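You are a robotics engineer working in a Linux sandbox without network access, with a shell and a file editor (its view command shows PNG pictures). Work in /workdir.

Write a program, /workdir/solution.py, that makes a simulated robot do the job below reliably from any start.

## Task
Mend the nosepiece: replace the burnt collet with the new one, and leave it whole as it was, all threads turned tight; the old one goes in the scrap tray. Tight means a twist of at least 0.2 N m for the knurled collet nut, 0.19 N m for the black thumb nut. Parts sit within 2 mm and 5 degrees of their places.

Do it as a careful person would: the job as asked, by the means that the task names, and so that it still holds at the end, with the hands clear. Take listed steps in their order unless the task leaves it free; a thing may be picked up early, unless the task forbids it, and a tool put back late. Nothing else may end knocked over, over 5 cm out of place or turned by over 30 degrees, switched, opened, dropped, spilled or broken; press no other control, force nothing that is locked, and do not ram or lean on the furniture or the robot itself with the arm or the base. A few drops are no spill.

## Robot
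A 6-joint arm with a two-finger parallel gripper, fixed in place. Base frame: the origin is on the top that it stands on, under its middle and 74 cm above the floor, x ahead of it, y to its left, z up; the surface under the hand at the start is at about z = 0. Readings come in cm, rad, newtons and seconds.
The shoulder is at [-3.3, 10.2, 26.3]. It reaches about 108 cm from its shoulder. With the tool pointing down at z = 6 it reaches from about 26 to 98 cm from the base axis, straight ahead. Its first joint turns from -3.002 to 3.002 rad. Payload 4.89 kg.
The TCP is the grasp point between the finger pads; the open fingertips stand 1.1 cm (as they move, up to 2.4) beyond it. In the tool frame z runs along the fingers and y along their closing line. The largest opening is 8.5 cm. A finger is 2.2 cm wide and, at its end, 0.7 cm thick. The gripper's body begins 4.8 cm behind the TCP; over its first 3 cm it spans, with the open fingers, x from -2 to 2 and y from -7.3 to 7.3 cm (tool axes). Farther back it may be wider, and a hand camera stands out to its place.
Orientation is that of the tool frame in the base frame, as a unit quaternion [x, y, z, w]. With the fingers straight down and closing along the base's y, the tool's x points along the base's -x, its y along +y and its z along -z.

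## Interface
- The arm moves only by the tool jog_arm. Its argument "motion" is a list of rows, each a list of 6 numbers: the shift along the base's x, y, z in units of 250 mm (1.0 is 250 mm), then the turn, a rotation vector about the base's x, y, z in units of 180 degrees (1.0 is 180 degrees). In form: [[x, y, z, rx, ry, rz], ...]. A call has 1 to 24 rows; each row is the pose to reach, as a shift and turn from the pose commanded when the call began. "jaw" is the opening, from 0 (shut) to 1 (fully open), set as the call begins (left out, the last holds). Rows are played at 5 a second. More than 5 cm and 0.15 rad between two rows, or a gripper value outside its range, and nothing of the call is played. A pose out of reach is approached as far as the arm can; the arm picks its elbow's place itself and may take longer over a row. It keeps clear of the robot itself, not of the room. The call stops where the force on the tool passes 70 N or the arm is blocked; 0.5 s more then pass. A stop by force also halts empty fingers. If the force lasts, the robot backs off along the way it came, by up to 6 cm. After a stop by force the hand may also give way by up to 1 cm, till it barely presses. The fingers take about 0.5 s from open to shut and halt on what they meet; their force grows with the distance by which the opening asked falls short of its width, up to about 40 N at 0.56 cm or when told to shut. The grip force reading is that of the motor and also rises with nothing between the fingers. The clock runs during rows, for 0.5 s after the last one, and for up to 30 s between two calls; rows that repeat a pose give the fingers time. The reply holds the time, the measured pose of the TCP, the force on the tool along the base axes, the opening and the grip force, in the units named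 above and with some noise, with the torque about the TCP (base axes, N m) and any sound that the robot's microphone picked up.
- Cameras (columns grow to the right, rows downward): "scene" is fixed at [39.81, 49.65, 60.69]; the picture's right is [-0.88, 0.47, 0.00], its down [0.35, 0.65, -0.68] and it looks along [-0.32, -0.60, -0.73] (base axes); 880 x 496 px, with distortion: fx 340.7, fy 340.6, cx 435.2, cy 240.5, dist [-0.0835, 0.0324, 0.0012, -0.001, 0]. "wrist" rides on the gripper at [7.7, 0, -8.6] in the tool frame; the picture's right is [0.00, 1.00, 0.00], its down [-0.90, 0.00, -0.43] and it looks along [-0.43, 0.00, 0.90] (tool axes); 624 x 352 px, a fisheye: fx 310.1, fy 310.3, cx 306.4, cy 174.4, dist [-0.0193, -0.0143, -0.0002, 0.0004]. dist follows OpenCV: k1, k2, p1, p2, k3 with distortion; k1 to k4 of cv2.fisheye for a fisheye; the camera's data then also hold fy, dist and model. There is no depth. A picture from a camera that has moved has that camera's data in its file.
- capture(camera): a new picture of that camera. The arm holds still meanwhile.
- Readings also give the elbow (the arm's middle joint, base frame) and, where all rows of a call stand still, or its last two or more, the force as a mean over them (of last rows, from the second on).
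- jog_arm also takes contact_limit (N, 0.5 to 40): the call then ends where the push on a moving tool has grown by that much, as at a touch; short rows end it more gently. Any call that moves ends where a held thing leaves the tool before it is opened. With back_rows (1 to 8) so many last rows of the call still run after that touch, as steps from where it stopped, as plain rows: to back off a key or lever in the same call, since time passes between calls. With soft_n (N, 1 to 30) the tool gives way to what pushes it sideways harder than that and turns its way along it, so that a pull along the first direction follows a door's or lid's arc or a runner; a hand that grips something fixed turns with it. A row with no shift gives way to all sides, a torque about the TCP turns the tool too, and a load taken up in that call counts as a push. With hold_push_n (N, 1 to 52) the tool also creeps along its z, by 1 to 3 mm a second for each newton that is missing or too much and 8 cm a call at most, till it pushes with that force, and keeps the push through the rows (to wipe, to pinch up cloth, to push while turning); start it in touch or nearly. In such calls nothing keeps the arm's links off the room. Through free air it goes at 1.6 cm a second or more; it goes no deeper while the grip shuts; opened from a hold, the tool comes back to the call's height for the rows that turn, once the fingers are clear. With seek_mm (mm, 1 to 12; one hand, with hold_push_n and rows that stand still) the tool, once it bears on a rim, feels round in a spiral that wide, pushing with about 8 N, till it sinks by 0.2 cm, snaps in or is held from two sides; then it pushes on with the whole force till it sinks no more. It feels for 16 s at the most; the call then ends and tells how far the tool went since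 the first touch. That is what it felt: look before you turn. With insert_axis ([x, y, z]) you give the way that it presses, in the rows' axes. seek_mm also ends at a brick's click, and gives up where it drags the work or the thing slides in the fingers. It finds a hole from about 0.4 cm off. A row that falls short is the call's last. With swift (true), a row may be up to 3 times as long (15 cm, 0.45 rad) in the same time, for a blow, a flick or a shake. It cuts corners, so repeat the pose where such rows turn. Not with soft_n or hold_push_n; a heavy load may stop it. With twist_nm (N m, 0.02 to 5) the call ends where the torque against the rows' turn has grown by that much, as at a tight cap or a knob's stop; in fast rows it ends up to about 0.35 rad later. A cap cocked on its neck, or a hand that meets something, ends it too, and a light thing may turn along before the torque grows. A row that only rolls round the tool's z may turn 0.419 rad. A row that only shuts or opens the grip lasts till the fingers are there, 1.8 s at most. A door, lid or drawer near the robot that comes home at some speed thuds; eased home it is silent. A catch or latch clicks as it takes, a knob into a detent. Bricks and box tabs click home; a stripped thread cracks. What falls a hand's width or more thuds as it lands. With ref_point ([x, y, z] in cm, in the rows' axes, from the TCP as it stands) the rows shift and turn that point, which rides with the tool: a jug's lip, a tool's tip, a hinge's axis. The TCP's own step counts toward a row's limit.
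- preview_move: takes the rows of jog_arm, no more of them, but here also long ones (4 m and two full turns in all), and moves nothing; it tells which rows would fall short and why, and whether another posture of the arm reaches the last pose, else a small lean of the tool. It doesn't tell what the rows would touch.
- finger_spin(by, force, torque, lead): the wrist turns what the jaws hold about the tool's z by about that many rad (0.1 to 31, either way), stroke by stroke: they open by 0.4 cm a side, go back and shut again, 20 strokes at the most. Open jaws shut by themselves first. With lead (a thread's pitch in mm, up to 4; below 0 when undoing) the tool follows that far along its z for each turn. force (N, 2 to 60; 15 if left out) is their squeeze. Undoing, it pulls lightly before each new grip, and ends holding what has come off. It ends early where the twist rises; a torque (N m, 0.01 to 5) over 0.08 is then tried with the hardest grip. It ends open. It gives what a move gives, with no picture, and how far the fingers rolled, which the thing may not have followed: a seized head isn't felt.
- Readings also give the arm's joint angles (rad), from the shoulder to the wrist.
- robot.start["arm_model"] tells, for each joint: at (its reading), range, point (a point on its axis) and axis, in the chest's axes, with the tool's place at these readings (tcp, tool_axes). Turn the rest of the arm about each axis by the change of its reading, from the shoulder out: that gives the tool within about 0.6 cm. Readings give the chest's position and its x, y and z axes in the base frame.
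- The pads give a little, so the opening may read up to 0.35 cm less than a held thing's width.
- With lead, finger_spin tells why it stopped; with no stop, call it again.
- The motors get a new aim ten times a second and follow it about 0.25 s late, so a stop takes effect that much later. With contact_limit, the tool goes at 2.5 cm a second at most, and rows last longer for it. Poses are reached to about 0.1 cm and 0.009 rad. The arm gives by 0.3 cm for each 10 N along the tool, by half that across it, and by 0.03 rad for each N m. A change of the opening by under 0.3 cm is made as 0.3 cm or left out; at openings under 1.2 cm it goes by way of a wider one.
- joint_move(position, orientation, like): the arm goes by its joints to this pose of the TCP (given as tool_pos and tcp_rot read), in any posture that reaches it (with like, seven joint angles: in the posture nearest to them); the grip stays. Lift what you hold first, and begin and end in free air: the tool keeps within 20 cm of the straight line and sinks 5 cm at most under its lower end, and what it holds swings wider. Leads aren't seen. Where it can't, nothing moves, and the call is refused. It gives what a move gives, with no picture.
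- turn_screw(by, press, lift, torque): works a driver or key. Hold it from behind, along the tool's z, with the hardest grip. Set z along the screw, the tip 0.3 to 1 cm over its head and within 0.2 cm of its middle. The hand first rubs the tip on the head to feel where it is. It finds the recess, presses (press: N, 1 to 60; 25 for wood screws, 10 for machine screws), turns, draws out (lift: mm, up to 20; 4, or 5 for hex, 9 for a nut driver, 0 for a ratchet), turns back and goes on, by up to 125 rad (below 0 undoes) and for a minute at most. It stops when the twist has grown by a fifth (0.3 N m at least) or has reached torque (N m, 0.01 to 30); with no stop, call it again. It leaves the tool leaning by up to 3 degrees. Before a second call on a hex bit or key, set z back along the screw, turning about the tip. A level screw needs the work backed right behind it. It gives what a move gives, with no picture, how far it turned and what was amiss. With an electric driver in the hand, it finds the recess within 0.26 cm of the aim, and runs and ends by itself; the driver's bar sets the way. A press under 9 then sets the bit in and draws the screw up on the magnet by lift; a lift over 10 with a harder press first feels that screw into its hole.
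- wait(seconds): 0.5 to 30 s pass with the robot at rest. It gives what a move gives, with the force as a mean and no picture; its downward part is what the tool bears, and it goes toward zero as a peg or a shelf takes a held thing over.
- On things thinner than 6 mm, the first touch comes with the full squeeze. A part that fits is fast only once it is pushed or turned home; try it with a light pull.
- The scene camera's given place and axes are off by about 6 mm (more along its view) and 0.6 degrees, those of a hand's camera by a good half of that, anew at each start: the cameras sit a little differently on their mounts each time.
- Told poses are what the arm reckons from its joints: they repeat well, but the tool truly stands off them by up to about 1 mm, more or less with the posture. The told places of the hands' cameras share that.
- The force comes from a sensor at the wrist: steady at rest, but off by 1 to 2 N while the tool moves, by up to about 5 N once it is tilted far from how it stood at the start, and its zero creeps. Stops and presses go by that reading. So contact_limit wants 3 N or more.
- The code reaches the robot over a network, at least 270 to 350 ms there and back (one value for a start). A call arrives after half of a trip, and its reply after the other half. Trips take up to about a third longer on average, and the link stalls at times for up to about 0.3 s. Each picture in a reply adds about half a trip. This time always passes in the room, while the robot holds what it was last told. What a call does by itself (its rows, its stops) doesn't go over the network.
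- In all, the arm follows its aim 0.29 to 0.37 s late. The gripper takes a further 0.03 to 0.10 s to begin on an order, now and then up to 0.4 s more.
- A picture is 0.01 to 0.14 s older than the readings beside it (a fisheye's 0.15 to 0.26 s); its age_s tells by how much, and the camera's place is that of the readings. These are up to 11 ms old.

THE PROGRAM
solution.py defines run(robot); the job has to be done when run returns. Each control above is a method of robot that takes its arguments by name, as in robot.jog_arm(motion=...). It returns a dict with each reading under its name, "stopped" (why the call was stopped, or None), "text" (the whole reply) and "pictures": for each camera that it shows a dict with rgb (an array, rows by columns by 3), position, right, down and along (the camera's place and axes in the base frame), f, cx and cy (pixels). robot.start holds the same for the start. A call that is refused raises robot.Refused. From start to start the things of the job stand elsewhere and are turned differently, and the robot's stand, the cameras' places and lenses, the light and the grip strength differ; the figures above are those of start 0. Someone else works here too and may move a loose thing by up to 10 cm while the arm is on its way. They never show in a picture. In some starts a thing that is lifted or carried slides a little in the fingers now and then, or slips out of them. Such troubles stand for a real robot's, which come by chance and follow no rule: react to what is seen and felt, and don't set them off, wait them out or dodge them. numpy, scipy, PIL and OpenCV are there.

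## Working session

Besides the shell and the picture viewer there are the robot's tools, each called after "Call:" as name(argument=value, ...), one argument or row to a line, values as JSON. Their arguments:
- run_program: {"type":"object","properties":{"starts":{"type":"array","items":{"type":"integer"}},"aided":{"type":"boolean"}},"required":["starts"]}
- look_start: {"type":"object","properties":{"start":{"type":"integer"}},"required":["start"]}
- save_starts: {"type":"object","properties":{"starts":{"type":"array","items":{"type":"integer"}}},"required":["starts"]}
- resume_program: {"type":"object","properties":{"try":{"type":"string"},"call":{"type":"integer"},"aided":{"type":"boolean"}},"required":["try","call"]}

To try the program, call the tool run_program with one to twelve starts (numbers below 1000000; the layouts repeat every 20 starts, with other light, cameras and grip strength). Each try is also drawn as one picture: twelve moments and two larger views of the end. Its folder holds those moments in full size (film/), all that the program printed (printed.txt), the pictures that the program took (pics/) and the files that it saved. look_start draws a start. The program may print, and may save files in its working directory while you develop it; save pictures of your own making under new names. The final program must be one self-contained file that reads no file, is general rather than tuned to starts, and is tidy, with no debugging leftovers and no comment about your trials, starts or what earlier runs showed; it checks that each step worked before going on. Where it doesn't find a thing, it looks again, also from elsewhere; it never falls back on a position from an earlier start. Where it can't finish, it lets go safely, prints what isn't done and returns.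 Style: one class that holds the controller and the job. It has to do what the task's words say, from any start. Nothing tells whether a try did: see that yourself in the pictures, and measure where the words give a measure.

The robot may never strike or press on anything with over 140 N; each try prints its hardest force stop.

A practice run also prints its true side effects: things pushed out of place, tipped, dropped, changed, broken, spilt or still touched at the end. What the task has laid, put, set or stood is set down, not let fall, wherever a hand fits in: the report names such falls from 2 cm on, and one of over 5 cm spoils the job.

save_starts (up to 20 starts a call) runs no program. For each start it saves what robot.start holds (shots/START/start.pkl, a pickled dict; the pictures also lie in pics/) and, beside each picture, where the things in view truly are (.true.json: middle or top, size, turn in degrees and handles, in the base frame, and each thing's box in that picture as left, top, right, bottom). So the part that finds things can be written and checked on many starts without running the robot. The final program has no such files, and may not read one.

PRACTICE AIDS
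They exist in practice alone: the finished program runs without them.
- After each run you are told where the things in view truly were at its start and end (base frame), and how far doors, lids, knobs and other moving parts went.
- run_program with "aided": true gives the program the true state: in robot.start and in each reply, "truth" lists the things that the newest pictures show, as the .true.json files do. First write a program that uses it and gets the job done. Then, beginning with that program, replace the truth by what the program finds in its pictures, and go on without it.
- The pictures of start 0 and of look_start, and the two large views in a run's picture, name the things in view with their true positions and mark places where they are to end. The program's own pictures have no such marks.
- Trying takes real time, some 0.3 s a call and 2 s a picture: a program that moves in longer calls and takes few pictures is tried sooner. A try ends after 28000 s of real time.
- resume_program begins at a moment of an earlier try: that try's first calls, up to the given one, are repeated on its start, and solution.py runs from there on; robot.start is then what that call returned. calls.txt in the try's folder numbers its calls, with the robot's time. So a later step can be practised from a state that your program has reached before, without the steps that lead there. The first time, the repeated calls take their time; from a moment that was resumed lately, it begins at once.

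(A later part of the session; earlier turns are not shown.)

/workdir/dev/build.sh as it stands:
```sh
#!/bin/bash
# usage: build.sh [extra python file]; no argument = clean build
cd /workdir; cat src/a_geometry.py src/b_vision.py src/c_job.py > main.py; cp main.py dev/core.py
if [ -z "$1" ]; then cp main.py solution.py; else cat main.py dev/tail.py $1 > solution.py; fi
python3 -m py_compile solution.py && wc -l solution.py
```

Call:
run_program(
  starts=[600,601,602,603,608,611,613,617],
  aided=true,
)

```text
start 600: the program ran to its end; ended at 2181 s after 1020 calls; force stops 0; side effects: none; picture: runs/039_start600/film.png
truly, at the start (base frame, cm): new collet middle [73.3, 19.8, 2.0], turned 127.0 degrees; aluminium foot middle [75.0, 10.0, 7.6], turned -180.0 degrees; knurled collet nut middle [75.0, 10.0, 5.1], turned -180.0 degrees; black thumb nut middle [79.8, 10.0, 8.6], turned -180.0 degrees; black thumb nut middle [70.2, 10.0, 8.6], turned -180.0 degrees; gun scrap top [51.2, -3.4, 0.4], turned -152.0 degrees; two-way radio middle [28.0, -29.0, 9.3], turned -168.0 degrees; pencil middle [51.0, -32.0, 0.4], turned -168.0 degrees; scrap tray middle [51.2, -3.4, 1.5], turned -152.0 degrees
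truly, at the end (base frame, cm): new collet middle [83.5, 5.2, 0.8], turned -16.0 degrees; aluminium foot middle [75.0, 27.1, 1.0], turned -165.0 degrees; knurled collet nut middle [78.2, 20.1, 0.9], turned -134.0 degrees; black thumb nut middle [86.1, 10.2, 1.1], turned 150.0 degrees; black thumb nut middle [64.1, 10.1, 1.1], turned 146.0 degrees; burnt collet middle [51.2, -3.6, 2.4], turned 165.0 degrees; gun scrap top [51.2, -3.4, 0.4], turned -152.0 degrees; white collet holder middle [55.0, 12.0, 1.1], turned 180.0 degrees; scrap tray middle [51.2, -3.4, 1.5], turned -152.0 degrees; leaflet middle [93.1, -22.4, 13.3], turned -172.0 degrees
Trying again: the new collet has moved.
Trying again: the new collet slipped out of the fingers.
Trying again: the new collet slipped out of the fingers.
new collet drops 8

start 601: the program ran to its end; ended at 1852 s after 879 calls; force stops 0; side effects: none; picture: runs/039_start601/film.png
truly, at the start (base frame, cm): new collet middle [10.8, -67.2, 2.0], turned -130.0 degrees; aluminium foot middle [19.9, -75.0, 7.5], turned 90.0 degrees; black thumb nut middle [19.9, -79.8, 8.6], turned 90.0 degrees; black thumb nut middle [19.9, -70.2, 8.6], turned 90.0 degrees; burnt collet middle [19.9, -75.0, 5.6], turned 90.0 degrees; gun scrap top [11.4, -55.2, 0.4], turned 91.0 degrees
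truly, at the end (base frame, cm): new collet middle [27.0, -88.9, 2.0], turned -163.0 degrees; aluminium foot middle [37.0, -75.0, 1.0], turned 105.0 degrees; knurled collet nut middle [29.9, -75.0, 0.9], turned 148.0 degrees; black thumb nut middle [19.9, -85.9, 1.1], turned 54.0 degrees; black thumb nut middle [19.9, -64.0, 1.1], turned 54.0 degrees; burnt collet middle [11.2, -55.3, 2.4], turned 75.0 degrees; gun scrap top [11.4, -55.2, 0.4], turned 91.0 degrees; leaflet middle [-8.6, -98.0, 13.3], turned 107.0 degrees; white collet holder middle [21.9, -55.0, 1.1], turned 90.0 degrees; scrap tray middle [11.4, -55.2, 1.5], turned 91.0 degrees
Stopped the new collet could not be set upright
new collet drops 5

start 602: the program ran to its end; ended at 2115 s after 977 calls; force stops 0; side effects: none; picture: runs/039_start602/film.png
truly, at the start (base frame, cm): new collet middle [64.0, 4.5, 2.0], turned -108.0 degrees; aluminium foot middle [80.0, -5.0, 7.6], turned 0.0 degrees; knurled collet nut middle [80.0, -5.0, 5.1], turned 0.0 degrees; black thumb nut middle [75.2, -5.0, 8.6], turned 0.0 degrees; black thumb nut middle [84.8, -5.0, 8.6], turned 0.0 degrees; gun scrap top [96.3, 14.7, 0.4], turned -9.0 degrees; leaflet middle [57.1, 20.2, 13.3], turned -6.0 degrees
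truly, at the end (base frame, cm): new collet middle [82.4, 1.3, 1.0], turned -13.0 degrees; aluminium foot middle [80.0, -22.0, 1.0], turned -30.0 degrees; knurled collet nut middle [58.5, -35.7, 1.5], turned 60.0 degrees; black thumb nut middle [62.0, -3.4, 1.2], turned -71.0 degrees; black thumb nut middle [91.2, -5.0, 1.1], turned -37.0 degrees; burnt collet middle [96.2, 14.7, 2.4], turned 1.0 degrees; gun scrap top [96.3, 14.7, 0.4], turned -9.0 degrees; white collet holder middle [100.0, -7.0, 1.1], turned 0.0 degrees; scrap tray middle [96.3, 14.7, 1.5], turned -9.0 degrees; leaflet middle [57.0, 20.2, 13.3], turned -6.0 degrees
Trying again: the left thumb nut slipped out of the fingers.
Trying again: the collet nut slipped out of the fingers.
Trying again: the new collet slipped out of the fingers.
Trying again: the new collet slipped out of the fingers.
Trying again: the new collet slipped out of the fingers.
new collet drops 7

start 603: the program ran to its end; ended at 1036 s after 467 calls; force stops 0; side effects: none; picture: runs/039_start603/film.png
truly, at the start (base frame, cm): new collet middle [75.3, 15.3, 2.0], turned -63.0 degrees; aluminium foot middle [75.0, 5.0, 7.6], turned -180.0 degrees; knurled collet nut middle [75.0, 5.0, 5.1], turned -180.0 degrees; black thumb nut middle [79.8, 5.0, 8.6], turned -180.0 degrees; black thumb nut middle [70.2, 5.0, 8.6], turned -180.0 degrees; gun scrap top [58.2, -14.5, 0.4], turned -165.0 degrees; white collet holder middle [55.0, 7.0, 1.1], turned 180.0 degrees; scrap tray middle [58.2, -14.5, 1.5], turned -165.0 degrees
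truly, at the end (base frame, cm): new collet middle [71.5, -19.8, 0.8], turned 148.0 degrees; aluminium foot middle [75.1, 22.0, 1.0], turned 180.0 degrees; knurled collet nut middle [70.0, 15.0, 0.9], turned -130.0 degrees; black thumb nut middle [86.1, 4.9, 1.1], turned 152.0 degrees; black thumb nut middle [56.8, -1.8, 1.1], turned 105.0 degrees; burnt collet middle [58.5, -14.6, 2.4], turned 150.0 degrees; gun scrap top [58.2, -14.5, 0.4], turned -165.0 degrees; scrap tray middle [58.2, -14.5, 1.5], turned -165.0 degrees; leaflet middle [96.8, -19.8, 13.3], turned 163.0 degrees; pencil middle [51.0, -37.0, 0.4], turned -168.0 degrees; white collet holder middle [55.0, 7.0, 1.1], turned 180.0 degrees
Trying again: the right thumb nut slipped out of the fingers.
Trying again: the new collet slipped out of the fingers.
Stopped the new collet is nowhere to be seen
new collet drops 1

start 608: the program ran to its end; ended at 2041 s after 956 calls; force stops 0; side effects: none; picture: runs/039_start608/film.png
truly, at the start (base frame, cm): new collet middle [89.3, -15.4, 2.0], turned -151.0 degrees; aluminium foot middle [75.0, -10.0, 7.6], turned -180.0 degrees; knurled collet nut middle [75.0, -10.0, 5.1], turned -180.0 degrees; black thumb nut middle [79.8, -10.0, 8.6], turned -180.0 degrees; black thumb nut middle [70.2, -10.0, 8.6], turned -180.0 degrees; gun scrap top [54.9, -23.6, 0.4], turned 175.0 degrees
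truly, at the end (base frame, cm): new collet middle [63.2, -21.4, 0.8], turned -43.0 degrees; aluminium foot middle [75.0, 7.0, 1.0], turned -180.0 degrees; knurled collet nut middle [75.1, 0.1, 0.9], turned -133.0 degrees; black thumb nut middle [86.2, -10.1, 1.1], turned 146.0 degrees; black thumb nut middle [64.1, -10.0, 1.1], turned 136.0 degrees; burnt collet middle [54.8, -23.7, 2.4], turned 135.0 degrees; gun scrap top [54.9, -23.6, 0.4], turned 175.0 degrees; leaflet middle [85.1, -35.9, 13.3], turned -178.0 degrees; white collet holder middle [55.0, -8.0, 1.1], turned 180.0 degrees; scrap tray middle [54.9, -23.6, 1.5], turned 175.0 degrees
new collet drops 9

start 611: the program ran to its end; ended at 2014 s after 971 calls; force stops 0; side effects: none; picture: runs/039_start611/film.png
truly, at the start (base frame, cm): new collet middle [71.5, -5.8, 2.0], turned 115.0 degrees; aluminium foot middle [75.0, 0.0, 7.6], turned -180.0 degrees; knurled collet nut middle [75.0, 0.0, 5.1], turned -180.0 degrees; black thumb nut middle [79.8, 0.0, 8.6], turned -180.0 degrees; black thumb nut middle [70.2, 0.0, 8.6], turned -180.0 degrees; gun scrap top [60.5, -18.2, 0.4], turned -178.0 degrees; white collet holder middle [55.0, 2.0, 1.1], turned -180.0 degrees; scrap tray middle [60.5, -18.2, 1.5], turned -178.0 degrees
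truly, at the end (base frame, cm): new collet middle [76.8, -4.7, 1.6], turned 21.0 degrees; aluminium foot middle [75.1, 16.9, 1.0], turned 180.0 degrees; knurled collet nut middle [75.1, 10.0, 0.9], turned -125.0 degrees; black thumb nut middle [86.0, 0.0, 1.1], turned 140.0 degrees; black thumb nut middle [63.9, 0.2, 1.1], turned 142.0 degrees; burnt collet middle [60.5, -18.3, 2.4], turned 150.0 degrees; gun scrap top [60.6, -18.2, 0.4], turned -178.0 degrees; white collet holder middle [55.0, 2.0, 1.1], turned -180.0 degrees; scrap tray middle [60.6, -18.2, 1.5], turned -178.0 degrees; leaflet middle [103.5, -24.0, 13.3], turned 169.0 degrees
new collet drops 9

start 613: the program ran to its end; ended at 918 s after 424 calls; force stops 0; side effects: none; picture: runs/039_start613/film.png
truly, at the start (base frame, cm): new collet middle [65.8, -0.2, 2.0], turned 90.0 degrees; aluminium foot middle [80.0, -5.0, 7.6], turned 0.0 degrees; knurled collet nut middle [80.0, -5.0, 5.1], turned 0.0 degrees; black thumb nut middle [75.2, -5.0, 8.6], turned 0.0 degrees; black thumb nut middle [84.8, -5.0, 8.6], turned 0.0 degrees; gun scrap top [95.7, 8.8, 0.4], turned -7.0 degrees; leaflet middle [60.8, 19.1, 13.3], turned -8.0 degrees
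truly, at the end (base frame, cm): new collet middle [84.0, -0.7, 2.8], turned 48.0 degrees; aluminium foot middle [80.0, -22.0, 1.0], turned -30.0 degrees; knurled collet nut middle [80.1, -15.0, 0.9], turned 41.0 degrees; black thumb nut middle [68.8, -5.5, 1.1], turned -41.0 degrees; black thumb nut middle [91.1, -5.0, 1.1], turned -36.0 degrees; burnt collet middle [95.6, 8.6, 2.4], turned 0.0 degrees; gun scrap top [95.7, 8.8, 0.4], turned -7.0 degrees; scrap tray middle [95.7, 8.8, 1.5], turned -7.0 degrees; white collet holder middle [100.0, -7.0, 1.1], turned 0.0 degrees; leaflet middle [60.8, 19.1, 13.3], turned -8.0 degrees; pencil middle [104.0, 37.0, 0.4], turned 12.0 degrees
Trying again: what looks like the new collet lies where it can't be gripped.
Stopped the new collet is nowhere to be seen
new collet drops 2

start 617: the program ran to its end; ended at 2199 s after 982 calls; force stops 0; side effects: none; picture: runs/039_start617/film.png
truly, at the start (base frame, cm): new collet middle [29.0, -58.5, 2.0], turned -82.0 degrees; aluminium foot middle [19.9, -75.0, 7.5], turned 90.0 degrees; black thumb nut middle [19.9, -79.8, 8.6], turned 90.0 degrees; black thumb nut middle [19.9, -70.2, 8.6], turned 90.0 degrees; burnt collet middle [19.9, -75.0, 5.6], turned 90.0 degrees; gun scrap top [4.5, -58.8, 0.4], turned 61.0 degrees
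truly, at the end (base frame, cm): new collet middle [23.3, -77.5, 2.8], turned 110.0 degrees; aluminium foot middle [36.9, -75.0, 1.0], turned 104.0 degrees; knurled collet nut middle [30.1, -75.1, 0.9], turned 149.0 degrees; black thumb nut middle [19.9, -85.9, 1.1], turned 46.0 degrees; black thumb nut middle [19.9, -64.0, 1.1], turned 53.0 degrees; burnt collet middle [4.3, -58.9, 2.4], turned 75.0 degrees; gun scrap top [4.5, -58.8, 0.4], turned 61.0 degrees; white collet holder middle [21.9, -55.0, 1.1], turned 90.0 degrees; scrap tray middle [4.5, -58.8, 1.5], turned 61.0 degrees; leaflet middle [-2.0, -98.9, 13.3], turned 101.0 degrees
Trying again: the new collet slipped out of the fingers.
Trying again: the new collet slipped out of the fingers.
Trying again: the new collet slipped out of the fingers.
Trying again: the new collet slipped out of the fingers.
Trying again: the new collet slipped out of the fingers.
new collet drops 7
```

```bash
cd /workdir; F='settle left\|free?\|still.*True'; echo 601; grep -v "$F\|sight" runs/039_start601/log.txt | tail -42 | cut -c1-170; echo 603; grep -v "$F" runs/039_start603/log.txt | tail -24 | cut -c1-170; echo 613; grep -v "$F" runs/039_start613/log.txt | tail -20 | cut -c1-170
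```

```text
601
t 1354 s116   plan new collet w 1.2 z 4.73 slant 0 pitch 0 [ 0.   -0.    4.68] q6 -0.08 intr 0.00 4.6s
t 1384 s118   DROP new collet [-4.79  1.65 12.16]
t 1386 s118 == both new collet calls 529
t 1424 s124   identify new collet 0.53 at [-6.95  7.26  0.85] tilt 97 err [ 0.   -0.08  0.1 ] true tilt 97 n37 3.5s
t 1424 s124   plan new collet w 1.2 z 3.03 slant 15 pitch 82 [ 3.04 -0.    2.77] q6 -0.20 intr 0.00 0.9s
t 1458 s128   slide new collet 0.00 at [-13.02  -7.96   6.83] tilt 90 err [ 0.05 -0.01  0.07] true tilt 90
t 1464 s128   felt 4 z 3.24 base 0.97 [0.3, -1.3, 0.9]
t 1465 s128   release new collet at [-13.09  -7.96   0.92] tilt 90
t 1482 s131   identify new collet 0.54 at [-13.16  -8.19   0.81] tilt 96 err [ 0.07 -0.05  0.05] true tilt 96 n37 4.4s
t 1482 s131   plan new collet w 1.2 z 2.63 slant 45 pitch 51 [2.11 0.   4.36] q6 -1.92 intr 0.00 1.3s
t 1523 s135   slide new collet 0.00 at [-14.    -6.95   7.51] tilt 0 err [ 0.04 -0.09  0.05] true tilt 1
t 1530 s135   felt 4 z 4.55 base 0.07 [-0.1, -0.7, 1.4]
t 1531 s135   release new collet at [-14.04  -6.95   2.02] tilt 0
t 1552 s138   identify new collet 0.72 at [-14.    -6.96   2.01] tilt 0 err [0.04 0.01 0.05] true tilt 0 n37 6.3s
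t 1552 s138   plan new collet w 1.2 z 4.67 slant 15 pitch 15 [-0.76  0.    4.58] q6 1.58 intr 0.00 2.5s
t 1587 s142   slide new collet 0.00 at [-13.97  -7.03   8.01] tilt 0 err [ 0.02 -0.06  0.05] true tilt 0
t 1594 s142   felt 4 z 4.68 base 0.03 [0.1, -1.4, 0.3]
t 1595 s142   release new collet at [-13.98  -7.03   1.99] tilt 0
t 1612 s145   identify new collet 0.73 at [-13.97  -7.02   2.02] tilt 0 err [0.01 0.03 0.06] true tilt 0 n37 1.9s
t 1612 s145   plan new collet w 1.2 z 4.68 slant 15 pitch 15 [-0.76  0.    4.58] q6 1.58 intr 0.00 0.9s
t 1641 s149   slide new collet 0.00 at [-14.    -6.98   7.94] tilt 0 err [ 0.08  0.02 -0.02] true tilt 0
t 1648 s149   felt 4 z 4.63 base 0.03 [0.3, -1.1, 0.6]
t 1649 s149   release new collet at [-14.    -7.01   1.99] tilt 0
t 1667 s152   identify new collet 0.71 at [-14.    -7.01   2.05] tilt 0 err [-0.01  0.    0.09] true tilt 0 n37 1.6s
t 1667 s152   plan new collet w 1.2 z 4.71 slant 15 pitch 15 [-0.76  0.    4.58] q6 1.58 intr 0.00 0.5s
t 1700 s156   slide new collet 0.00 at [-14.02  -6.95   7.97] tilt 0 err [ 0.04 -0.01  0.11] true tilt 0
t 1706 s156   felt 4 z 4.76 base 0.13 [0.4, -1.6, 0.7]
t 1708 s156   release new collet at [-14.02  -7.     2.09] tilt 0
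t 1725 s159   identify new collet 0.72 at [-14.01  -6.97   2.01] tilt 0 err [ 0.05 -0.01  0.05] true tilt 0 n37 2.7s
t 1725 s159   plan new collet w 1.2 z 4.67 slant 15 pitch 15 [-0.76 -0.    4.58] q6 1.58 intr 0.00 1.1s
t 1759 s163   slide new collet 0.00 at [-13.94  -7.     8.  ] tilt 0 err [-0.01 -0.03  0.05] true tilt 0
t 1766 s163   felt 4 z 4.68 base 0.09 [0.1, -1.6, 0.3]
t 1767 s163   release new collet at [-14.    -7.     2.04] tilt 0
t 1785 s166   identify new collet 0.72 at [-13.98  -7.02   2.02] tilt 0 err [-0.    0.03  0.06] true tilt 0 n37 2.0s
t 1785 s166   plan new collet w 1.2 z 4.68 slant 15 pitch 15 [-0.76  0.    4.58] q6 1.58 intr 0.00 0.5s
t 1818 s170   slide new collet 0.00 at [-13.98  -6.98   7.91] tilt 0 err [0.07 0.03 0.05] true tilt 0
t 1824 s170   felt 4 z 4.65 base 0.06 [0.5, -1.5, 0.8]
t 1826 s170   release new collet at [-13.97  -7.01   2.02] tilt 0
t 1843 s173   identify new collet 0.72 at [-13.96  -7.     2.04] tilt 0 err [-0.01 -0.05  0.08] true tilt 0 n37 3.0s
PRINT Stopped the new collet could not be set upright
t 1851 s173   SHORT [ 24.97 -88.94  19.95] out of reach, approached as far as the arm can: row 6 (row 6: joint 3 at its end (1 is at the shoulder); short by 1.1 cm and 0.
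t 1851 s173   felt 20 z 19.95  [0.1, -1.2, -0.1]
603
t  598 s034   plan new collet w 1.2 z 4.68 slant 0 pitch 0 [0.   0.   4.68] q6 0.03 intr 0.00 6.9s
PRINT Trying again: the new collet slipped out of the fingers.
t  647 s039   sight new collet 0.45 at [ 0.1  -7.34  0.93] tilt 101 err [ 0.   -0.05 -0.11] true tilt 101 n16 2.8s
t  666 s042   identify new collet 0.45 at [ 0.12 -7.36  0.97] tilt 100 err [-0.02 -0.03 -0.07] true tilt 101 n37 3.9s
t  666 s042   plan new collet w 1.2 z 2.64 slant 45 pitch 55 [2.24 0.   4.18] q6 -0.72 intr 0.00 0.9s
t  695 s046   slide new collet 0.00 at [ 13.03 -13.02   6.93] tilt 90 err [-0.    0.08 -0.01] true tilt 91
t  702 s046   felt 4 z 3.00 base 0.76 [-0.1, -0.1, 1.1]
t  703 s046   release new collet at [ 13.01 -13.02   0.81] tilt 90
t  724 s049   identify new collet 0.41 at [ 12.93 -12.99   0.86] tilt 96 err [-0.01  0.04  0.02] true tilt 97 n37 7.7s
t  724 s049   plan new collet w 1.2 z 2.71 slant 45 pitch 51 [ 2.12 -0.    4.5 ] q6 0.03 intr 0.00 2.6s
t  756 s053   slide new collet 0.00 at [ 15.05 -13.02   7.55] tilt 0 err [-0.03 -0.02  0.01] true tilt 2
t  763 s053   felt 4 z 4.53 base 0.00 [0.6, -2.3, 0.8]
t  764 s053   release new collet at [ 15.01 -13.03   2.04] tilt 0
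t  786 s056   identify new collet 0.63 at [ 15.03 -13.09   2.03] tilt 0 err [-0.01  0.05 -0.01] true tilt 0 n37 4.5s
t  786 s056   plan new collet w 1.2 z 4.67 slant 0 pitch 0 [ 0.   -0.    4.68] q6 0.09 intr 0.00 4.1s
t  819 s058   DROP new collet [-4.83  1.1  11.73]
t  820 s058 == both new collet calls 324
t  838 s061   sight new collet 0.35 at [ 3.48 24.92  0.73] tilt 96 err [-0.1  -0.1  -0.11] true tilt 97 n16 3.7s
t  860 s064   identify new collet 0.27 at [ 3.4  24.81  0.82] tilt 97 err [-0.02  0.01 -0.02] true tilt 97 n33 5.2s
t  880 s067   sight new collet 0.29 at [ 3.44 24.63  0.94] tilt 97 err [-0.05  0.19  0.11] true tilt 97 n16 4.3s
t  905 s070   identify new collet 0.21 at [ 3.34 24.88  0.7 ] tilt 97 err [ 0.05 -0.06 -0.13] true tilt 97 n33 3.3s
t 1005 s085   sight new collet 0.23 at [ 3.49 24.85  0.71] tilt 96 err [-0.11 -0.03 -0.12] true tilt 97 n16 2.6s
t 1028 s088   identify new collet 0.28 at [ 3.38 24.8   0.79] tilt 96 err [ 0.    0.02 -0.04] true tilt 97 n37 4.9s
PRINT Stopped the new collet is nowhere to be seen
613
t  542 s030   identify new collet 0.59 at [-14.24   4.76   2.05] tilt 0 err [ 0.05 -0.02  0.03] true tilt 0 n37 3.3s
t  542 s030   plan new collet w 1.2 z 4.71 slant 0 pitch 0 [-0.    0.    4.68] q6 0.03 intr 0.00 2.2s
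t  574 s032   DROP new collet [-1.34  0.78 12.22]
t  575 s032 == both new collet calls 247
t  593 s035   sight new collet 0.29 at [-9.77  3.01  0.64] tilt 97 err [ 0.12  0.02 -0.17] true tilt 97 n16 4.5s
t  615 s038   identify new collet 0.41 at [-9.79  3.    0.85] tilt 95 err [0.11 0.01 0.04] true tilt 97 n37 5.4s
t  615 s038   plan new collet w 1.7 z 2.95 slant 45 pitch 50 [ 0.47 -0.    3.22] q6 1.65 intr 0.00 4.2s
t  655 s042   slide new collet 0.00 at [-18.93   0.     7.52] tilt 0 err [ 0.04 -0.05 -0.  ] true tilt 2
t  661 s042   felt 4 z 2.45 base 0.04 [1.4, -1.6, 1.3]
t  662 s042   release new collet at [-18.95   0.02   2.06] tilt 0
t  683 s045   identify new collet 0.59 at [-18.98   0.1    2.04] tilt 0 err [0.11 0.03 0.02] true tilt 0 n37 7.0s
t  683 s045   plan new collet w 1.2 z 4.70 slant 0 pitch 0 [ 0.   -0.    4.68] q6 -0.07 intr 0.00 3.8s
t  712 s047   DROP new collet [ 0.66  0.76 12.16]
t  713 s047 == both new collet calls 296
t  730 s050   sight new collet 0.62 at [4.04 4.29 2.88] tilt 180 err [ 0.13 -0.03  0.09] true tilt 180 n16 2.6s
t  751 s053   identify new collet 0.57 at [4.01 4.32 2.85] tilt 180 err [ 0.11 -0.    0.06] true tilt 180 n39 2.8s
PRINT Trying again: what looks like the new collet lies where it can't be gripped.
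t  832 s065   sight new collet 0.44 at [8.28 5.77 0.65] tilt 97 err [ 4.38  1.44 -2.14] true tilt 180 n16 1.9s
t  852 s068   identify new collet 0.00 None n1 0.1s
PRINT Stopped the new collet is nowhere to be seen
```

```bash
cd /workdir && ls && ls dev runs | head -100 && wc -l src/*.py && diff <(cat dev/final_v1.py) <(dev/build.sh >/dev/null 2>&1; cat solution.py) | head -80
```

```text
__pycache__
dev
main.py
pics
runs
shots
solution.py
src
start0
viz
dev:
aided1.py
base.py
build.sh
cal.pkl
camlib.py
cols.pkl
cols.py
core.py
dims.py
final_v1.py
geo.py
handviz.py
logs.py
ov.py
sets.py
sheet.py
t1.py
tail.py
vis.py
x_drop.py
x_full.py
x_probe.py
x_recover.py
x_survey.py

runs:
002_start1
003_start0
004_start0
005_start0
006_start0
007_start0
008_start0
009_start0
010_start0
011_start1
011_start2
011_start3
011_start4
011_start5
011_start7
012_start10
012_start13
012_start2
012_start4
012_start6
012_start8
013_start0
013_start12
013_start2
013_start4
013_start6
013_start9
014_start0
014_start12
014_start2
014_start4
014_start6
014_start9
015_start0
015_start12
015_start2
015_start4
015_start6
015_start9
016_start12
016_start2
016_start4
016_start6
017_start1
017_start10
017_start11
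017_start13
017_start14
017_start15
017_start16
017_start17
017_start3
017_start5
017_start7
017_start8
018_start0
018_start13
018_start18
018_start19
018_start3
018_start9
019_start0
019_start1
019_start13
019_start16
019_start19
019_start2
019_start5
019_start9
020_start10
020_start11
020_start14
020_start3
  257 src/a_geometry.py
  230 src/b_vision.py
  891 src/c_job.py
 1378 total
512c512,513
<     and a band where it is round, and there the fingers stay above its shoulder.
---
>     and a band where it is round, and there the fingers stay above its shoulder. collars are other
>     such widths and bands, by which it can be got out of a tight spot when it lies on its side.
516c517
<     usual = {"lead": 0.0, "shoulder": -np.inf, "waist": (measures["width"], measures["band"])}
---
>     usual = {"lead": 0.0, "shoulder": -np.inf, "waist": (measures["width"], measures["band"]), "collars": []}
560c561,562
<                       width=1.2, band=(1.9, 3.95), pinch=2.2, shoulder=1.85, rim=5.03, caught=4.0)
---
>                       width=1.2, band=(1.9, 3.95), pinch=2.2, shoulder=1.85, collars=[(1.7, (1.3, 1.9))],
>                       rim=5.03, caught=4.0)
984a987,989
>         def over(width, band):
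>             return width, moved(part.pose, np.outer(np.linspace(*band, 15), UP))
> 
986d990
<         band, waist = (moved(part.pose, np.outer(np.linspace(*ends, 15), UP)) for ends in (part.band, part.waist[1]))
988c992
<             grips = [(unit(np.cross(axis, heading(yaw))), part.waist[0], waist) for yaw in all_round(24)[:12]]
---
>             grips = [(unit(np.cross(axis, heading(yaw))), *over(*part.waist)) for yaw in all_round(24)[:12]]
990,991c994,995
<             across = unit(np.cross(UP, axis))
<             grips = [(rotation(axis * roll) @ across, part.waist[0], waist) for roll in (0, -0.3, 0.3)]
---
>             grips = [(rotation(axis * roll) @ unit(np.cross(UP, axis)), *over(*ring))
>                      for ring in (part.waist, *part.collars) for roll in (0, -0.3, 0.3)]
994c998
<             grips.append((part.pose[:3, 1], part.width, band))
---
>             grips.append((part.pose[:3, 1], *over(part.width, part.band)))
1334c1338
<         for _ in range(12):
---
>         for _ in range(20):
```

```bash
cd /workdir && sed -n 1,450p src/c_job.py
```

```text
# ---------------------------------------------------------------- the things of the job

FLAT = [rotation(UP * yaw) for yaw in all_round(24)[:12]]
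LYING = [rotation(UP * yaw) @ rotation([0, np.pi / 2, 0]) for yaw in all_round(10)]
ROUND_TURNS = [np.eye(3), rotation([np.pi, 0, 0]), *LYING]
FOOT_TURNS = [flat @ rotation([roll, 0, 0]) for flat in FLAT for roll in np.radians([0, 100, 180, 260])]
NUDGES = [np.zeros(3)] + [heading(angle + 9 * radius) * radius for radius, count in ((0.07, 6), (0.15, 9))
                          for angle in all_round(count)]


def make_thing(name, shape, paint, turns=FLAT, **more):
    """A thing to look for. pose is None while it is lost, and last is the place to search from.

    least is the score that a fit needs; round things show few of their edges.
    """
    return SimpleNamespace(name=name, shape=shape, paint=paint, turns=turns, pose=None, last=None,
                           least=0.75 * GOOD_FIT if turns is ROUND_TURNS else GOOD_FIT, **more)


def make_part(name, shape, paint, **measures):
    """A part of the nosepiece, its own z upwards from its underside.

    seat is its place on the stand and berth its place on the bench, both in the stand's frame.
    It is gripped width wide on a band of heights, with the fingertips at pinch. Its waist is a width
    and a band where it is round, and there the fingers stay above its shoulder. collars are other
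    such widths and bands, by which it can be got out of a tight spot when it lies on its side.
    Lowered onto the stand off its axis, it meets a rim at that height; it is in once it is lower
    than caught. lead is the pitch of its thread.
    """
    usual = {"lead": 0.0, "shoulder": -np.inf, "waist": (measures["width"], measures["band"]), "collars": []}
    return make_thing(name, shape, paint, FOOT_TURNS if shape is FOOT else ROUND_TURNS,
                      mounted=False, misses=[], **{**usual, **measures})


def tilt_of(pose):
    return angle_between(pose[:3, 2], UP)


def pitch_of(grip):
    """How far a part's axis is off pointing back along the tool; grip is its pose in the tool frame."""
    return angle_between(grip[:3, 2], -UP)


def upward_of(grip):
    """The direction in the tool frame to turn upwards when the part is set down, as near upright as can be."""
    pitch = pitch_of(grip)
    lean = next(pitch - tilt for tilt in (0, np.pi / 2, np.pi) if pitch - tilt < LEAN_LIMIT)
    return rotation(unit(swing(-UP, grip[:3, 2])) * lean) @ -UP


class Mender:
    """The controller and the job.

    A step that goes wrong and can be taken again raises InterruptedError; one that can't, RuntimeError.
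    """

    def __init__(self, robot):
        self.robot, self.state = robot, robot.start
        self.troubles = (InterruptedError, RuntimeError, robot.Refused)
        self.mount, self.bench = np.eye(4), None
        self.stand = self.map_centre = self.ground = self.inland = None
        self.held = self.grip = self.held_width = None
        self.rest_force = 0.0
        self.thumb_nuts = [
            make_part(f"{name} thumb nut", THUMB_NUT, "black", seat=(4.8 * side, 0, 7.5), berth=(11 * side, 0, 0),
                      width=2.6, band=(1.1, 2.2), pinch=0.75, rim=8.23, caught=8.6, lead=0.125)
            for name, side in (("left", -1), ("right", 1))]
        self.foot = make_part("foot", FOOT, "metal", seat=(0, 0, 6.6), berth=(0, -17, 0), width=3.4, band=(0.05, 0.85),
                              pinch=0.15, waist=(2.6, (1.0, 1.85)), shoulder=1.0, rim=8.23, caught=7.0)
        self.collet_nut = make_part("collet nut", COLLET_NUT, "brass", seat=(0, 0, 4.2), berth=(0, -10, 0),
                                    width=3.0, band=(0.1, 1.65), pinch=0.45, rim=7.6, caught=4.9, lead=0.15)
        self.burnt, self.new = (
            make_part(f"{name} collet", COLLET, paint, seat=(0, 0, 3.6), berth=(8, -12, 0),
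                      width=1.2, band=(1.9, 3.95), pinch=2.2, shoulder=1.85, collars=[(1.7, (1.3, 1.9))],
                      rim=5.03, caught=4.0)
            for name, paint in (("burnt", "burnt"), ("new", "copper")))
        self.tray, self.holder = make_thing("scrap tray", TRAY, "red"), make_thing("collet holder", HOLDER, "white")
        self.assembly = [*self.thumb_nuts, self.foot, self.collet_nut, self.burnt]

    # ------------------------------------------------------------ moving

    @property
    def tool(self):
        return frame(self.state["tool_pos"], Rotation.from_quat(self.state["tcp_rot"]).as_matrix())

    @property
    def wrist(self):
        return self.state["joint angles"][-1]

    @property
    def force(self):
        return self.state.get("mean force", self.state["contact_force"])[2]

    def wrist_at(self, pose):
        """The last joint's angle with the tool at a pose."""
        def roll(tool):
            outward = np.subtract(*arm_joints(tool)[:2])
            return np.arctan2(outward @ tool[:3, 1], -outward @ tool[:3, 0])
        return wrapped(self.wrist + roll(pose) - roll(self.tool))

    def can_take(self, pose):
        return abs(self.wrist_at(pose)) < WRIST_LIMIT and within_reach(pose)

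    def upright_tool(self, position, wrist):
        """The pose that points straight down at a position, with the last joint at an angle."""
        return frame(position, attitude(self.wrist_at(frame(position, POINTING_DOWN)) - wrist))

    def jog(self, rows, **options):
        """Play rows (cm and rad); tells whether they ran to their end."""
        motion = (np.array(rows, float) / [25, 25, 25, np.pi, np.pi, np.pi]).tolist()
        self.state = self.robot.jog_arm(motion=motion, **options)
        if self.held and self.state["gripper_width"] < 0.5 * self.held_width:
            part, self.held = self.held, None
            part.pose, part.last, part.mounted = None, self.tool[:3, 3], False
            raise InterruptedError(f"the {part.name} slipped out of the fingers")
        return not self.state["stopped"]

    def follow(self, poses, **options):
        """Take the tool through poses; tells whether it got to their end."""
        origin = self.tool
        for first in range(0, len(poses), 20):
            chunk = poses[first:first + 20]
            turns = Rotation.from_matrix([pose[:3, :3] @ origin[:3, :3].T for pose in chunk]).as_rotvec()
            played = self.jog(np.c_[[pose[:3, 3] - origin[:3, 3] for pose in chunk], turns], **options)
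            origin = chunk[-1]
            if not played or norm(self.tool[:3, 3] - origin[:3, 3]) > 2.0:
                return False
        return True

    def path(self, start, goal, step=3.5):
        """Poses from start to goal, turning the way round that the last joint allows."""
        (yaw, lean), (end_yaw, end_lean) = yaw_and_lean(start), yaw_and_lean(goal)
        unwound = self.wrist_at(start) - self.wrist_at(goal)
        turn, shift = unwound + wrapped(end_yaw - yaw - unwound), goal[:3, 3] - start[:3, 3]
        count = int(max(norm(shift) / step, (abs(turn) + norm(end_lean - lean)) / 0.14)) + 1
        return [frame(start[:3, 3] + share * shift, attitude(yaw + share * turn, lean + share * (end_lean - lean)))
                for share in np.arange(1, count + 1) / count]

    def move(self, *goals):
        """Go straight to each pose in turn."""
        legs = [self.path(start, goal) for start, goal in zip((self.tool, *goals), goals)]
        if not self.follow(sum(legs, []) + [goals[-1]]):
            raise InterruptedError(f"the arm did not get there ({self.state['stopped'] or 'out of reach'})")

    def settle(self, goal):
        """Move to a pose and correct what is left over."""
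        for _ in range(4):
            self.move(goal)
            error = inv(goal) @ self.tool
            if norm(error[:2, 3]) < 0.025 and Rotation.from_matrix(error[:3, :3]).magnitude() < 0.005:
                return
        if norm(error[:3, 3]) > 0.5:
            raise InterruptedError("the arm fell short of its aim")

    def feel(self, rise, limit, step=0.2):
        """Move straight up or down till the force grows by limit; tells whether it did."""
        return not self.follow(self.path(self.tool, raised(self.tool, rise), step), contact_limit=limit)

    def shift(self, rise):
        """Raise the commanded pose and hold it long enough to read the force."""
        self.jog([[0, 0, rise, 0, 0, 0]] * 3)

    def roll(self, angle, lead=0.0, step=0.41, **options):
        """Turn the upright tool about its axis, anticlockwise from above, rising by lead for each turn."""
        count = int(abs(angle) / step) + 1
        shares = [*np.arange(1, count + 1) / count, 1, 1]
        return self.jog([[0, 0, share * angle * lead / (2 * np.pi), 0, 0, share * angle] for share in shares],
                        **options)

    def set_opening(self, width):
        self.jog([np.zeros(6)], jaw=min(1.0, width / FULL_OPENING))

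    def close_on(self, part, width):
        self.set_opening(0.0)
        if not -0.4 < self.state["gripper_width"] - width < 0.16:
            self.set_opening(width + 1.2)
            part.mounted = False
            raise InterruptedError(f"the fingers did not close on the {part.name}")

    def hold(self, part, grip):
        self.held, self.grip, self.held_width = part, grip, self.state["gripper_width"]

    def release(self):
        part, self.held = self.held, None
        part.pose = self.tool @ self.grip
        self.set_opening(self.held_width + 1.1)

    # ------------------------------------------------------------ keeping clear

    def things(self, without=None):
        """Shapes and poses of all known things that aren't in the hand."""
        return [(STAND, self.stand)] + [
            (thing.shape, thing.pose) for thing in (*self.assembly, self.new, self.tray, self.holder)
            if thing.pose is not None and thing is not without and thing is not self.held]

    def is_near(self, part, shape, pose, gap):
        """Whether a part reaches to within a gap of a shape's footprint."""
        points = moved(inv(pose) @ part.pose, part.shape.corners)[:, :2]
        return (abs(points) < abs(shape.corners[:, :2]).max(0) + gap).all(1).any()

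    def cells(self, points):
        """Columns and rows of points in the maps."""
        index = (points[..., :2] - self.map_centre[:2] + MAP_SPAN) / MAP_CELL
        return index.round().clip(0, 2 * MAP_SPAN / MAP_CELL).astype(np.int32)

    def at(self, chart, points):
        cells = self.cells(points)
        return chart[cells[..., 1], cells[..., 0]]

    def shun(self, spot, height):
        """Note in the map that something stands round a spot."""
        patch = cv2.circle(np.zeros_like(self.ground), self.cells(spot).tolist(), round(2 / MAP_CELL), height, -1)
        self.ground = np.maximum(self.ground, patch)

    def note(self, thing, pose):
        """Take a thing's pose as known, and strike it from the map of unknown things."""
        thing.pose, outline = pose, cv2.convexHull(self.cells(moved(pose, thing.shape.corners)))
        cv2.fillConvexPoly(self.ground, outline, 0)
        cv2.polylines(self.ground, [outline], True, 0, round(1.8 / MAP_CELL))

    def terrain(self, margin, without=None):
        """A map of the height of everything on the bench, widened by a margin."""
        heights = np.zeros_like(self.ground)
        solids = [moved(pose, corners) for shape, pose in self.things(without) for _, corners in shape.solids]
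        for corners in sorted(solids, key=lambda points: points[:, 2].max()):
            cv2.fillConvexPoly(heights, cv2.convexHull(self.cells(corners)), float(corners[:, 2].max()))
        size = 2 * round(margin / MAP_CELL) + 1
        return cv2.dilate(np.maximum(heights, self.ground), cv2.getStructuringElement(cv2.MORPH_ELLIPSE, (size, size)))

    def intrusion(self, terrain, tool, points, gap):
        """How much points that ride with the tool, and the arm if it leans, come closer to the terrain than a gap."""
        points = moved(tool, points)
        hand = (self.at(terrain, points) + gap - points[:, 2]).clip(0, 1).sum()
        if tool[2, 2] < -0.95:
            return hand
        points = arm_points(tool)
        return np.inf if (self.at(terrain, points) + gap > points[:, 2]).any() else hand

    def outline(self):
        """The hand and what it holds, with room for that to slide, as points in the tool frame."""
        points = [hand_points(self.state["gripper_width"])]
        if self.held:
            points += [moved(raised(self.grip, slide), self.held.shape.edges[::3, :3]) for slide in (0.0, 1.2)]
        return np.vstack(points)

    def travel(self, goal):
        """Go up, across and down to a pose, high enough to pass over everything."""
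        start, terrain, points = self.tool, self.terrain(1.2).clip(3.8), self.outline()
        height = min(start[2, 3], goal[2, 3])
        while True:
            ends = [raised(pose, max(0.0, height - pose[2, 3])) for pose in (start, goal)]
            across = [ends[0], *self.path(*ends)]
            if height > SURVEY_HEIGHT or not any(self.intrusion(terrain, pose, points, 0.8) for pose in across):
                break
            height += 1.0
        self.move(*ends, goal)

    def clear_above(self, pose):
        """The pose, raised as far as it takes to clear everything."""
        terrain, points = self.terrain(1.2).clip(3.8), self.outline()
        while pose[2, 3] < SURVEY_HEIGHT and self.intrusion(terrain, pose, points, 0.8):
            pose = raised(pose, 0.5)
        return pose

    # ------------------------------------------------------------ looking

    def shoot(self):
        """A picture from the hand, and what stands in its way."""
        picture = self.robot.capture(camera="wrist")["pictures"]["wrist"]
        return picture, [moved(self.tool, points) for points in finger_blocks(self.state["gripper_width"])]

    def view(self, shot):
        return make_view(shot[0], self.mount, self.bench, shot[1])

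    def look(self):
        return self.view(self.shoot())

    def viewpoint(self, spot, height, wrist, offset):
        """A tool pose over a spot, moved by an offset towards the camera's side and then into reach."""
        pose = self.upright_tool([spot[0], spot[1], height], wrist)
        position = pose[:3, 3] + offset * pose[:3, 0]
        while not within_reach(frame(position, POINTING_DOWN)):
            position += heading(bearing(position)) * np.sign(60 - norm(position[:2]))
        return self.upright_tool(position, wrist)

    def circle_round(self, spot, height, offset, count=3):
        """Pictures of a spot from all round."""
        if not self.held:
            self.move(self.clear_above(self.tool))
            self.set_opening(6.0)
        wrists, shots = all_round(count) - np.pi * (1 - 1 / count), []
        for wrist in wrists[::-1] if self.wrist > 0 else wrists:
            self.travel(self.clear_above(self.viewpoint(spot, height, wrist, offset)))
            shots.append(self.shoot())
        return shots

    def find_stand(self):
        """Go over the likeliest places in turn till the hand camera makes out the stand."""
        grid = ground_grid(np.zeros(3), 100, 1.0, 0.8)
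        untried = abs(norm(grid[..., :2], axis=2) - 65) < 33
        evidence, picture = np.zeros(untried.shape), self.robot.start["pictures"]["scene"]
        whole = joined([(STAND, np.eye(4))] + [(part.shape, frame(part.seat)) for part in self.assembly])
        self.move(raised(self.tool, max(0.0, SURVEY_HEIGHT + 2 - self.tool[2, 3])))
        for _ in range(8):
            view = make_view(picture, np.eye(4), bench_colour(picture, np.eye(4), np.zeros(3), 100, 0.2))
            evidence = np.maximum(evidence, stand_evidence(view, grid))
            place = grid[untried][evidence[untried].argmax()]
            untried &= norm(grid - place, axis=2) > 12
            self.move(self.viewpoint(place, SURVEY_HEIGHT + 2, 0.0, 4.0))
            shot = self.shoot()
            self.bench = bench_colour(shot[0], self.mount, place, 30, 0.7)
            view = self.view(shot)
            rough = [pose for _, pose in guesses([view], STAND, "teal", FLAT, ground_grid(place, 25, 0.5))[:6]]
            poses = [pose @ frame([0, -0.3, 0], UP * yaw) @ frame([0, 0.3, 0]) for pose in rough for yaw in (0, np.pi)]
            score, self.stand = best_fit([view], whole, None, poses, (1, 1, 0.6, 0, 0, 0.15))
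            if score > GOOD_FIT:
                self.stand[2, 3] = 0.0
                return whole, shot
            evidence = np.maximum(evidence, stand_evidence(view, grid))
            picture = self.robot.capture(camera="scene")["pictures"]["scene"]
        raise RuntimeError("the nosepiece is nowhere to be seen")

    def calibrate(self, whole, shots, reaches):
        """Fit the stand's pose and the camera's mount together."""
        self.stand, correction = adjust([self.view(shot) for shot in shots], whole, self.stand,
                                        (1, 1, 0.1, 0.001, 0.001, 0.1), reaches,
                                        mount_spread=(0.35, 0.35, 0.6, 0.007, 0.007, 0.007))
        self.mount = self.mount @ correction
        for part in self.assembly:
            part.pose, part.mounted = self.seat(part), True

    def map_ground(self, views):
        """Carve the space over the bench: wherever a view shows bench behind a point, nothing stands."""
        def bare(points):
            return np.max([sample(paint_map(view, "bench"), project(view, points)) for view in views], 0) > 0.5

        grid = ground_grid(self.map_centre, MAP_SPAN, 0.5)
        bench = cv2.morphologyEx(bare(grid).astype(np.uint8), cv2.MORPH_CLOSE, np.ones((2, 2)))
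        _, labels, sizes, _ = cv2.connectedComponentsWithStats(bench)
        top = cv2.convexHull(cv2.findNonZero((labels == 1 + sizes[1:, cv2.CC_STAT_AREA].argmax()).astype(np.uint8)))
        top = cv2.fillConvexPoly(np.zeros_like(bench), top, 1)
        seen = np.max([sample(view.clear, project(view, grid)) for view in views], 0) > 0.9
        behind = moved(inv(self.stand), grid)[..., 1] > 0
        self.ground = np.zeros((round(2 * MAP_SPAN / MAP_CELL) + 1,) * 2, np.float32)
        blocked = seen & (bench == 0) & ~bare(grid) & ((top > 0) | behind) & (self.at(self.terrain(0.9), grid) == 0)
        heights = np.zeros(blocked.shape, np.float32)
        for height in np.arange(1.0, SURVEY_HEIGHT - 3):
            heights[blocked] = height
            blocked[blocked] = ~bare(grid[blocked] + height * UP)
        self.ground, self.inland = (cv2.resize(chart, self.ground.shape, interpolation=cv2.INTER_NEAREST)
                                    for chart in (heights, 0.5 * cv2.distanceTransform(top, cv2.DIST_L2, 3)))

    def look_over_tall_things(self):
        """Pictures from above whatever stands tall close behind the stand, which show the room in front of it."""
        shots, facing = [], attitude(bearing(-self.stand[:3, 1]))
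        for x in (-20, -6, 8):
            line = moved(self.stand, np.linspace([x, 0, 0], [x, 18, 0], 19))
            for spot in line[self.at(self.ground, line) >= TALL][:1] + 5 * self.stand[:3, 1]:
                wrist = np.clip(self.wrist_at(frame(spot, facing)), -WRIST_LIMIT, WRIST_LIMIT)
                self.move(self.viewpoint(spot, SURVEY_HEIGHT, wrist, 0.0))
                shots.append(self.shoot())
        return shots

    def survey(self):
        """Find the stand, calibrate the hand camera on it, and map what stands round it."""
        if heading(self.state["joint angles"][0]) @ (self.tool[:3, 3] - SHOULDER) < 0:
            raise RuntimeError("the arm stands bent over backwards, with no safe way round the robot's post")
        whole, shot = self.find_stand()
        shots, self.map_centre = [shot], self.stand[:3, 3].copy()
        for wrist in all_round(4) - 0.75 * np.pi:
            self.move(self.viewpoint(self.map_centre, SURVEY_HEIGHT, wrist, 9.0))
            shots.append(self.shoot())
        self.calibrate(whole, shots, (10, 8, 6, 4, 3, 2))
        self.bench = np.median([bench_colour(picture, self.mount, self.map_centre, 25, 0.8) for picture, _ in shots], 0)
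        views = [self.view(shot) for shot in shots]
        self.map_ground(views)
        for thing in (self.tray, self.holder, self.new):
            for pose in self.sightings(thing, views, self.map_centre, 40)[:1]:
                self.note(thing, pose)
        shots += self.look_over_tall_things() + self.circle_round(self.map_centre, 14.0, 0.0, count=4)
        self.calibrate(whole, shots, (5, 4, 3, 2, 2))
        views = [self.view(shot) for shot in shots]
        if agreement(views, whole, self.stand) < GOOD_FIT:
            raise RuntimeError("the nosepiece could not be measured")
        self.map_ground(views)

    def seat(self, part):
        return self.stand @ frame(part.seat)

    def could_lie(self, thing, points):
        """Which of the points are over the open bench; tall things such as the leaflet bear lookalikes of parts."""
        low = thing is self.tray or self.at(cv2.dilate(self.ground, np.ones((41, 41))), points) < TALL
        return low & (self.at(self.inland, points) > 0) & (moved(inv(self.stand), points)[..., 1] < 33)

    def rough_poses(self, thing, views, centre, span):
        """Poses at which the thing's colour shows and no known thing accounts for it, best first."""
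        grid = ground_grid(centre, span, 0.5 if thing.turns is FLAT else 0.3)
        weight = self.could_lie(thing, grid)
        if thing.turns is FLAT:
            weight &= norm(grid - self.map_centre, axis=2) > 9
            return [pose for _, pose in guesses(views, thing.shape, thing.paint, FLAT, grid, weight)]
        if thing is self.foot:
            boss = np.max([ground_plan(views, "copper", grid + height * UP) for height in (1.5, 3.0)], 0)
            weight = weight * ramp(self.at(self.inland, grid), 1, 4) * (0.5 + cv2.dilate(boss, np.ones((7, 7))))
        others = joined([other for other in self.things(thing) if other[0] is not TRAY and other[0] is not HOLDER])
        masked = [SimpleNamespace(**{**vars(view), "clear": view.clear.copy()}) for view in views]
        for view, whole in zip(masked, views):
            view.paints = {thing.paint: paint_map(whole, thing.paint)}
            for _, corners in others.solids[1:]:
                cv2.fillConvexPoly(view.clear, cv2.convexHull(project(view, corners).round().astype(np.int32)), 0)
        found = guesses(masked, thing.shape, thing.paint, thing.turns, grid, weight, levels=(0.0, 1.0, 2.5))
        return [pose for value, pose in found if value > 0.05]

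    def identify(self, thing, views, poses):
        """The score and pose of the best fit that rests on something, starting from each of the poses."""
        screen, support = joined(self.things(thing)), self.terrain(0.8, thing)
        spread = (1, 1, 0, 0, 0, 0.2) if thing.turns is FLAT else (0.5, 0.5, 0.4, 0.3, 0.3, 0.3)

        def rests(pose):
            points = moved(pose, thing.shape.edges[:, :3])
            return (self.could_lie(thing, points.mean(0)) and points[:, 2].min() > -0.5
                    and (points[:, 2] - self.at(support, points)).min() < 0.6
                    and hidden(screen, points, points.mean(0) + 100 * UP).mean() < 0.5)

        score, pose = best_fit(views, thing.shape, thing.paint, poses, spread, screen, rests)
        if pose is not None and abs(pose[2, 2]) > 0.997 and thing.turns is not FLAT:
            basis = frame(middle_of(thing.shape, pose))
            pose = basis @ frame(turn=swing(pose[:3, 2], UP * pose[2, 2])) @ inv(basis) @ pose
            pose = adjust(views, thing.shape, pose, (0.3, 0.3, 0.2, 0, 0, 0.1), (3, 2, 2), screen=screen)[0]
        return score, pose

    def sightings(self, thing, views, centre, span):
        """Poses at which views from afar may show the thing, best first."""
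        groups = {}
        for pose in self.rough_poses(thing, views, centre, span):
            spot = tuple(middle_of(thing.shape, pose)[:2])
            groups.setdefault(next((key for key in groups if norm(np.subtract(key, spot)) < 3), spot), []).append(pose)
        starts = [poses[:16] for poses in list(groups.values())[:5]] + [self.near_seat(thing, centre, span)]
        fits = [self.identify(thing, views, poses) for poses in starts]
        return [pose for score, pose in sorted(fits, key=lambda fit: -fit[0]) if score > 0.7 * thing.least]

    def near_seat(self, thing, centre, span):
        """The poses of a part on its seat and just over it, if that is within a span of a centre."""
        if thing.turns is FLAT or norm(self.seat(thing)[:2, 3] - centre[:2]) > span:
            return []
        return [raised(self.seat(thing), height) for height in (0.0, 0.6)]

    def inspect(self, thing, pose):
        """Look closely round a pose; tells whether the thing is there, and notes its true pose."""
        spot = middle_of(thing.shape, pose)
```

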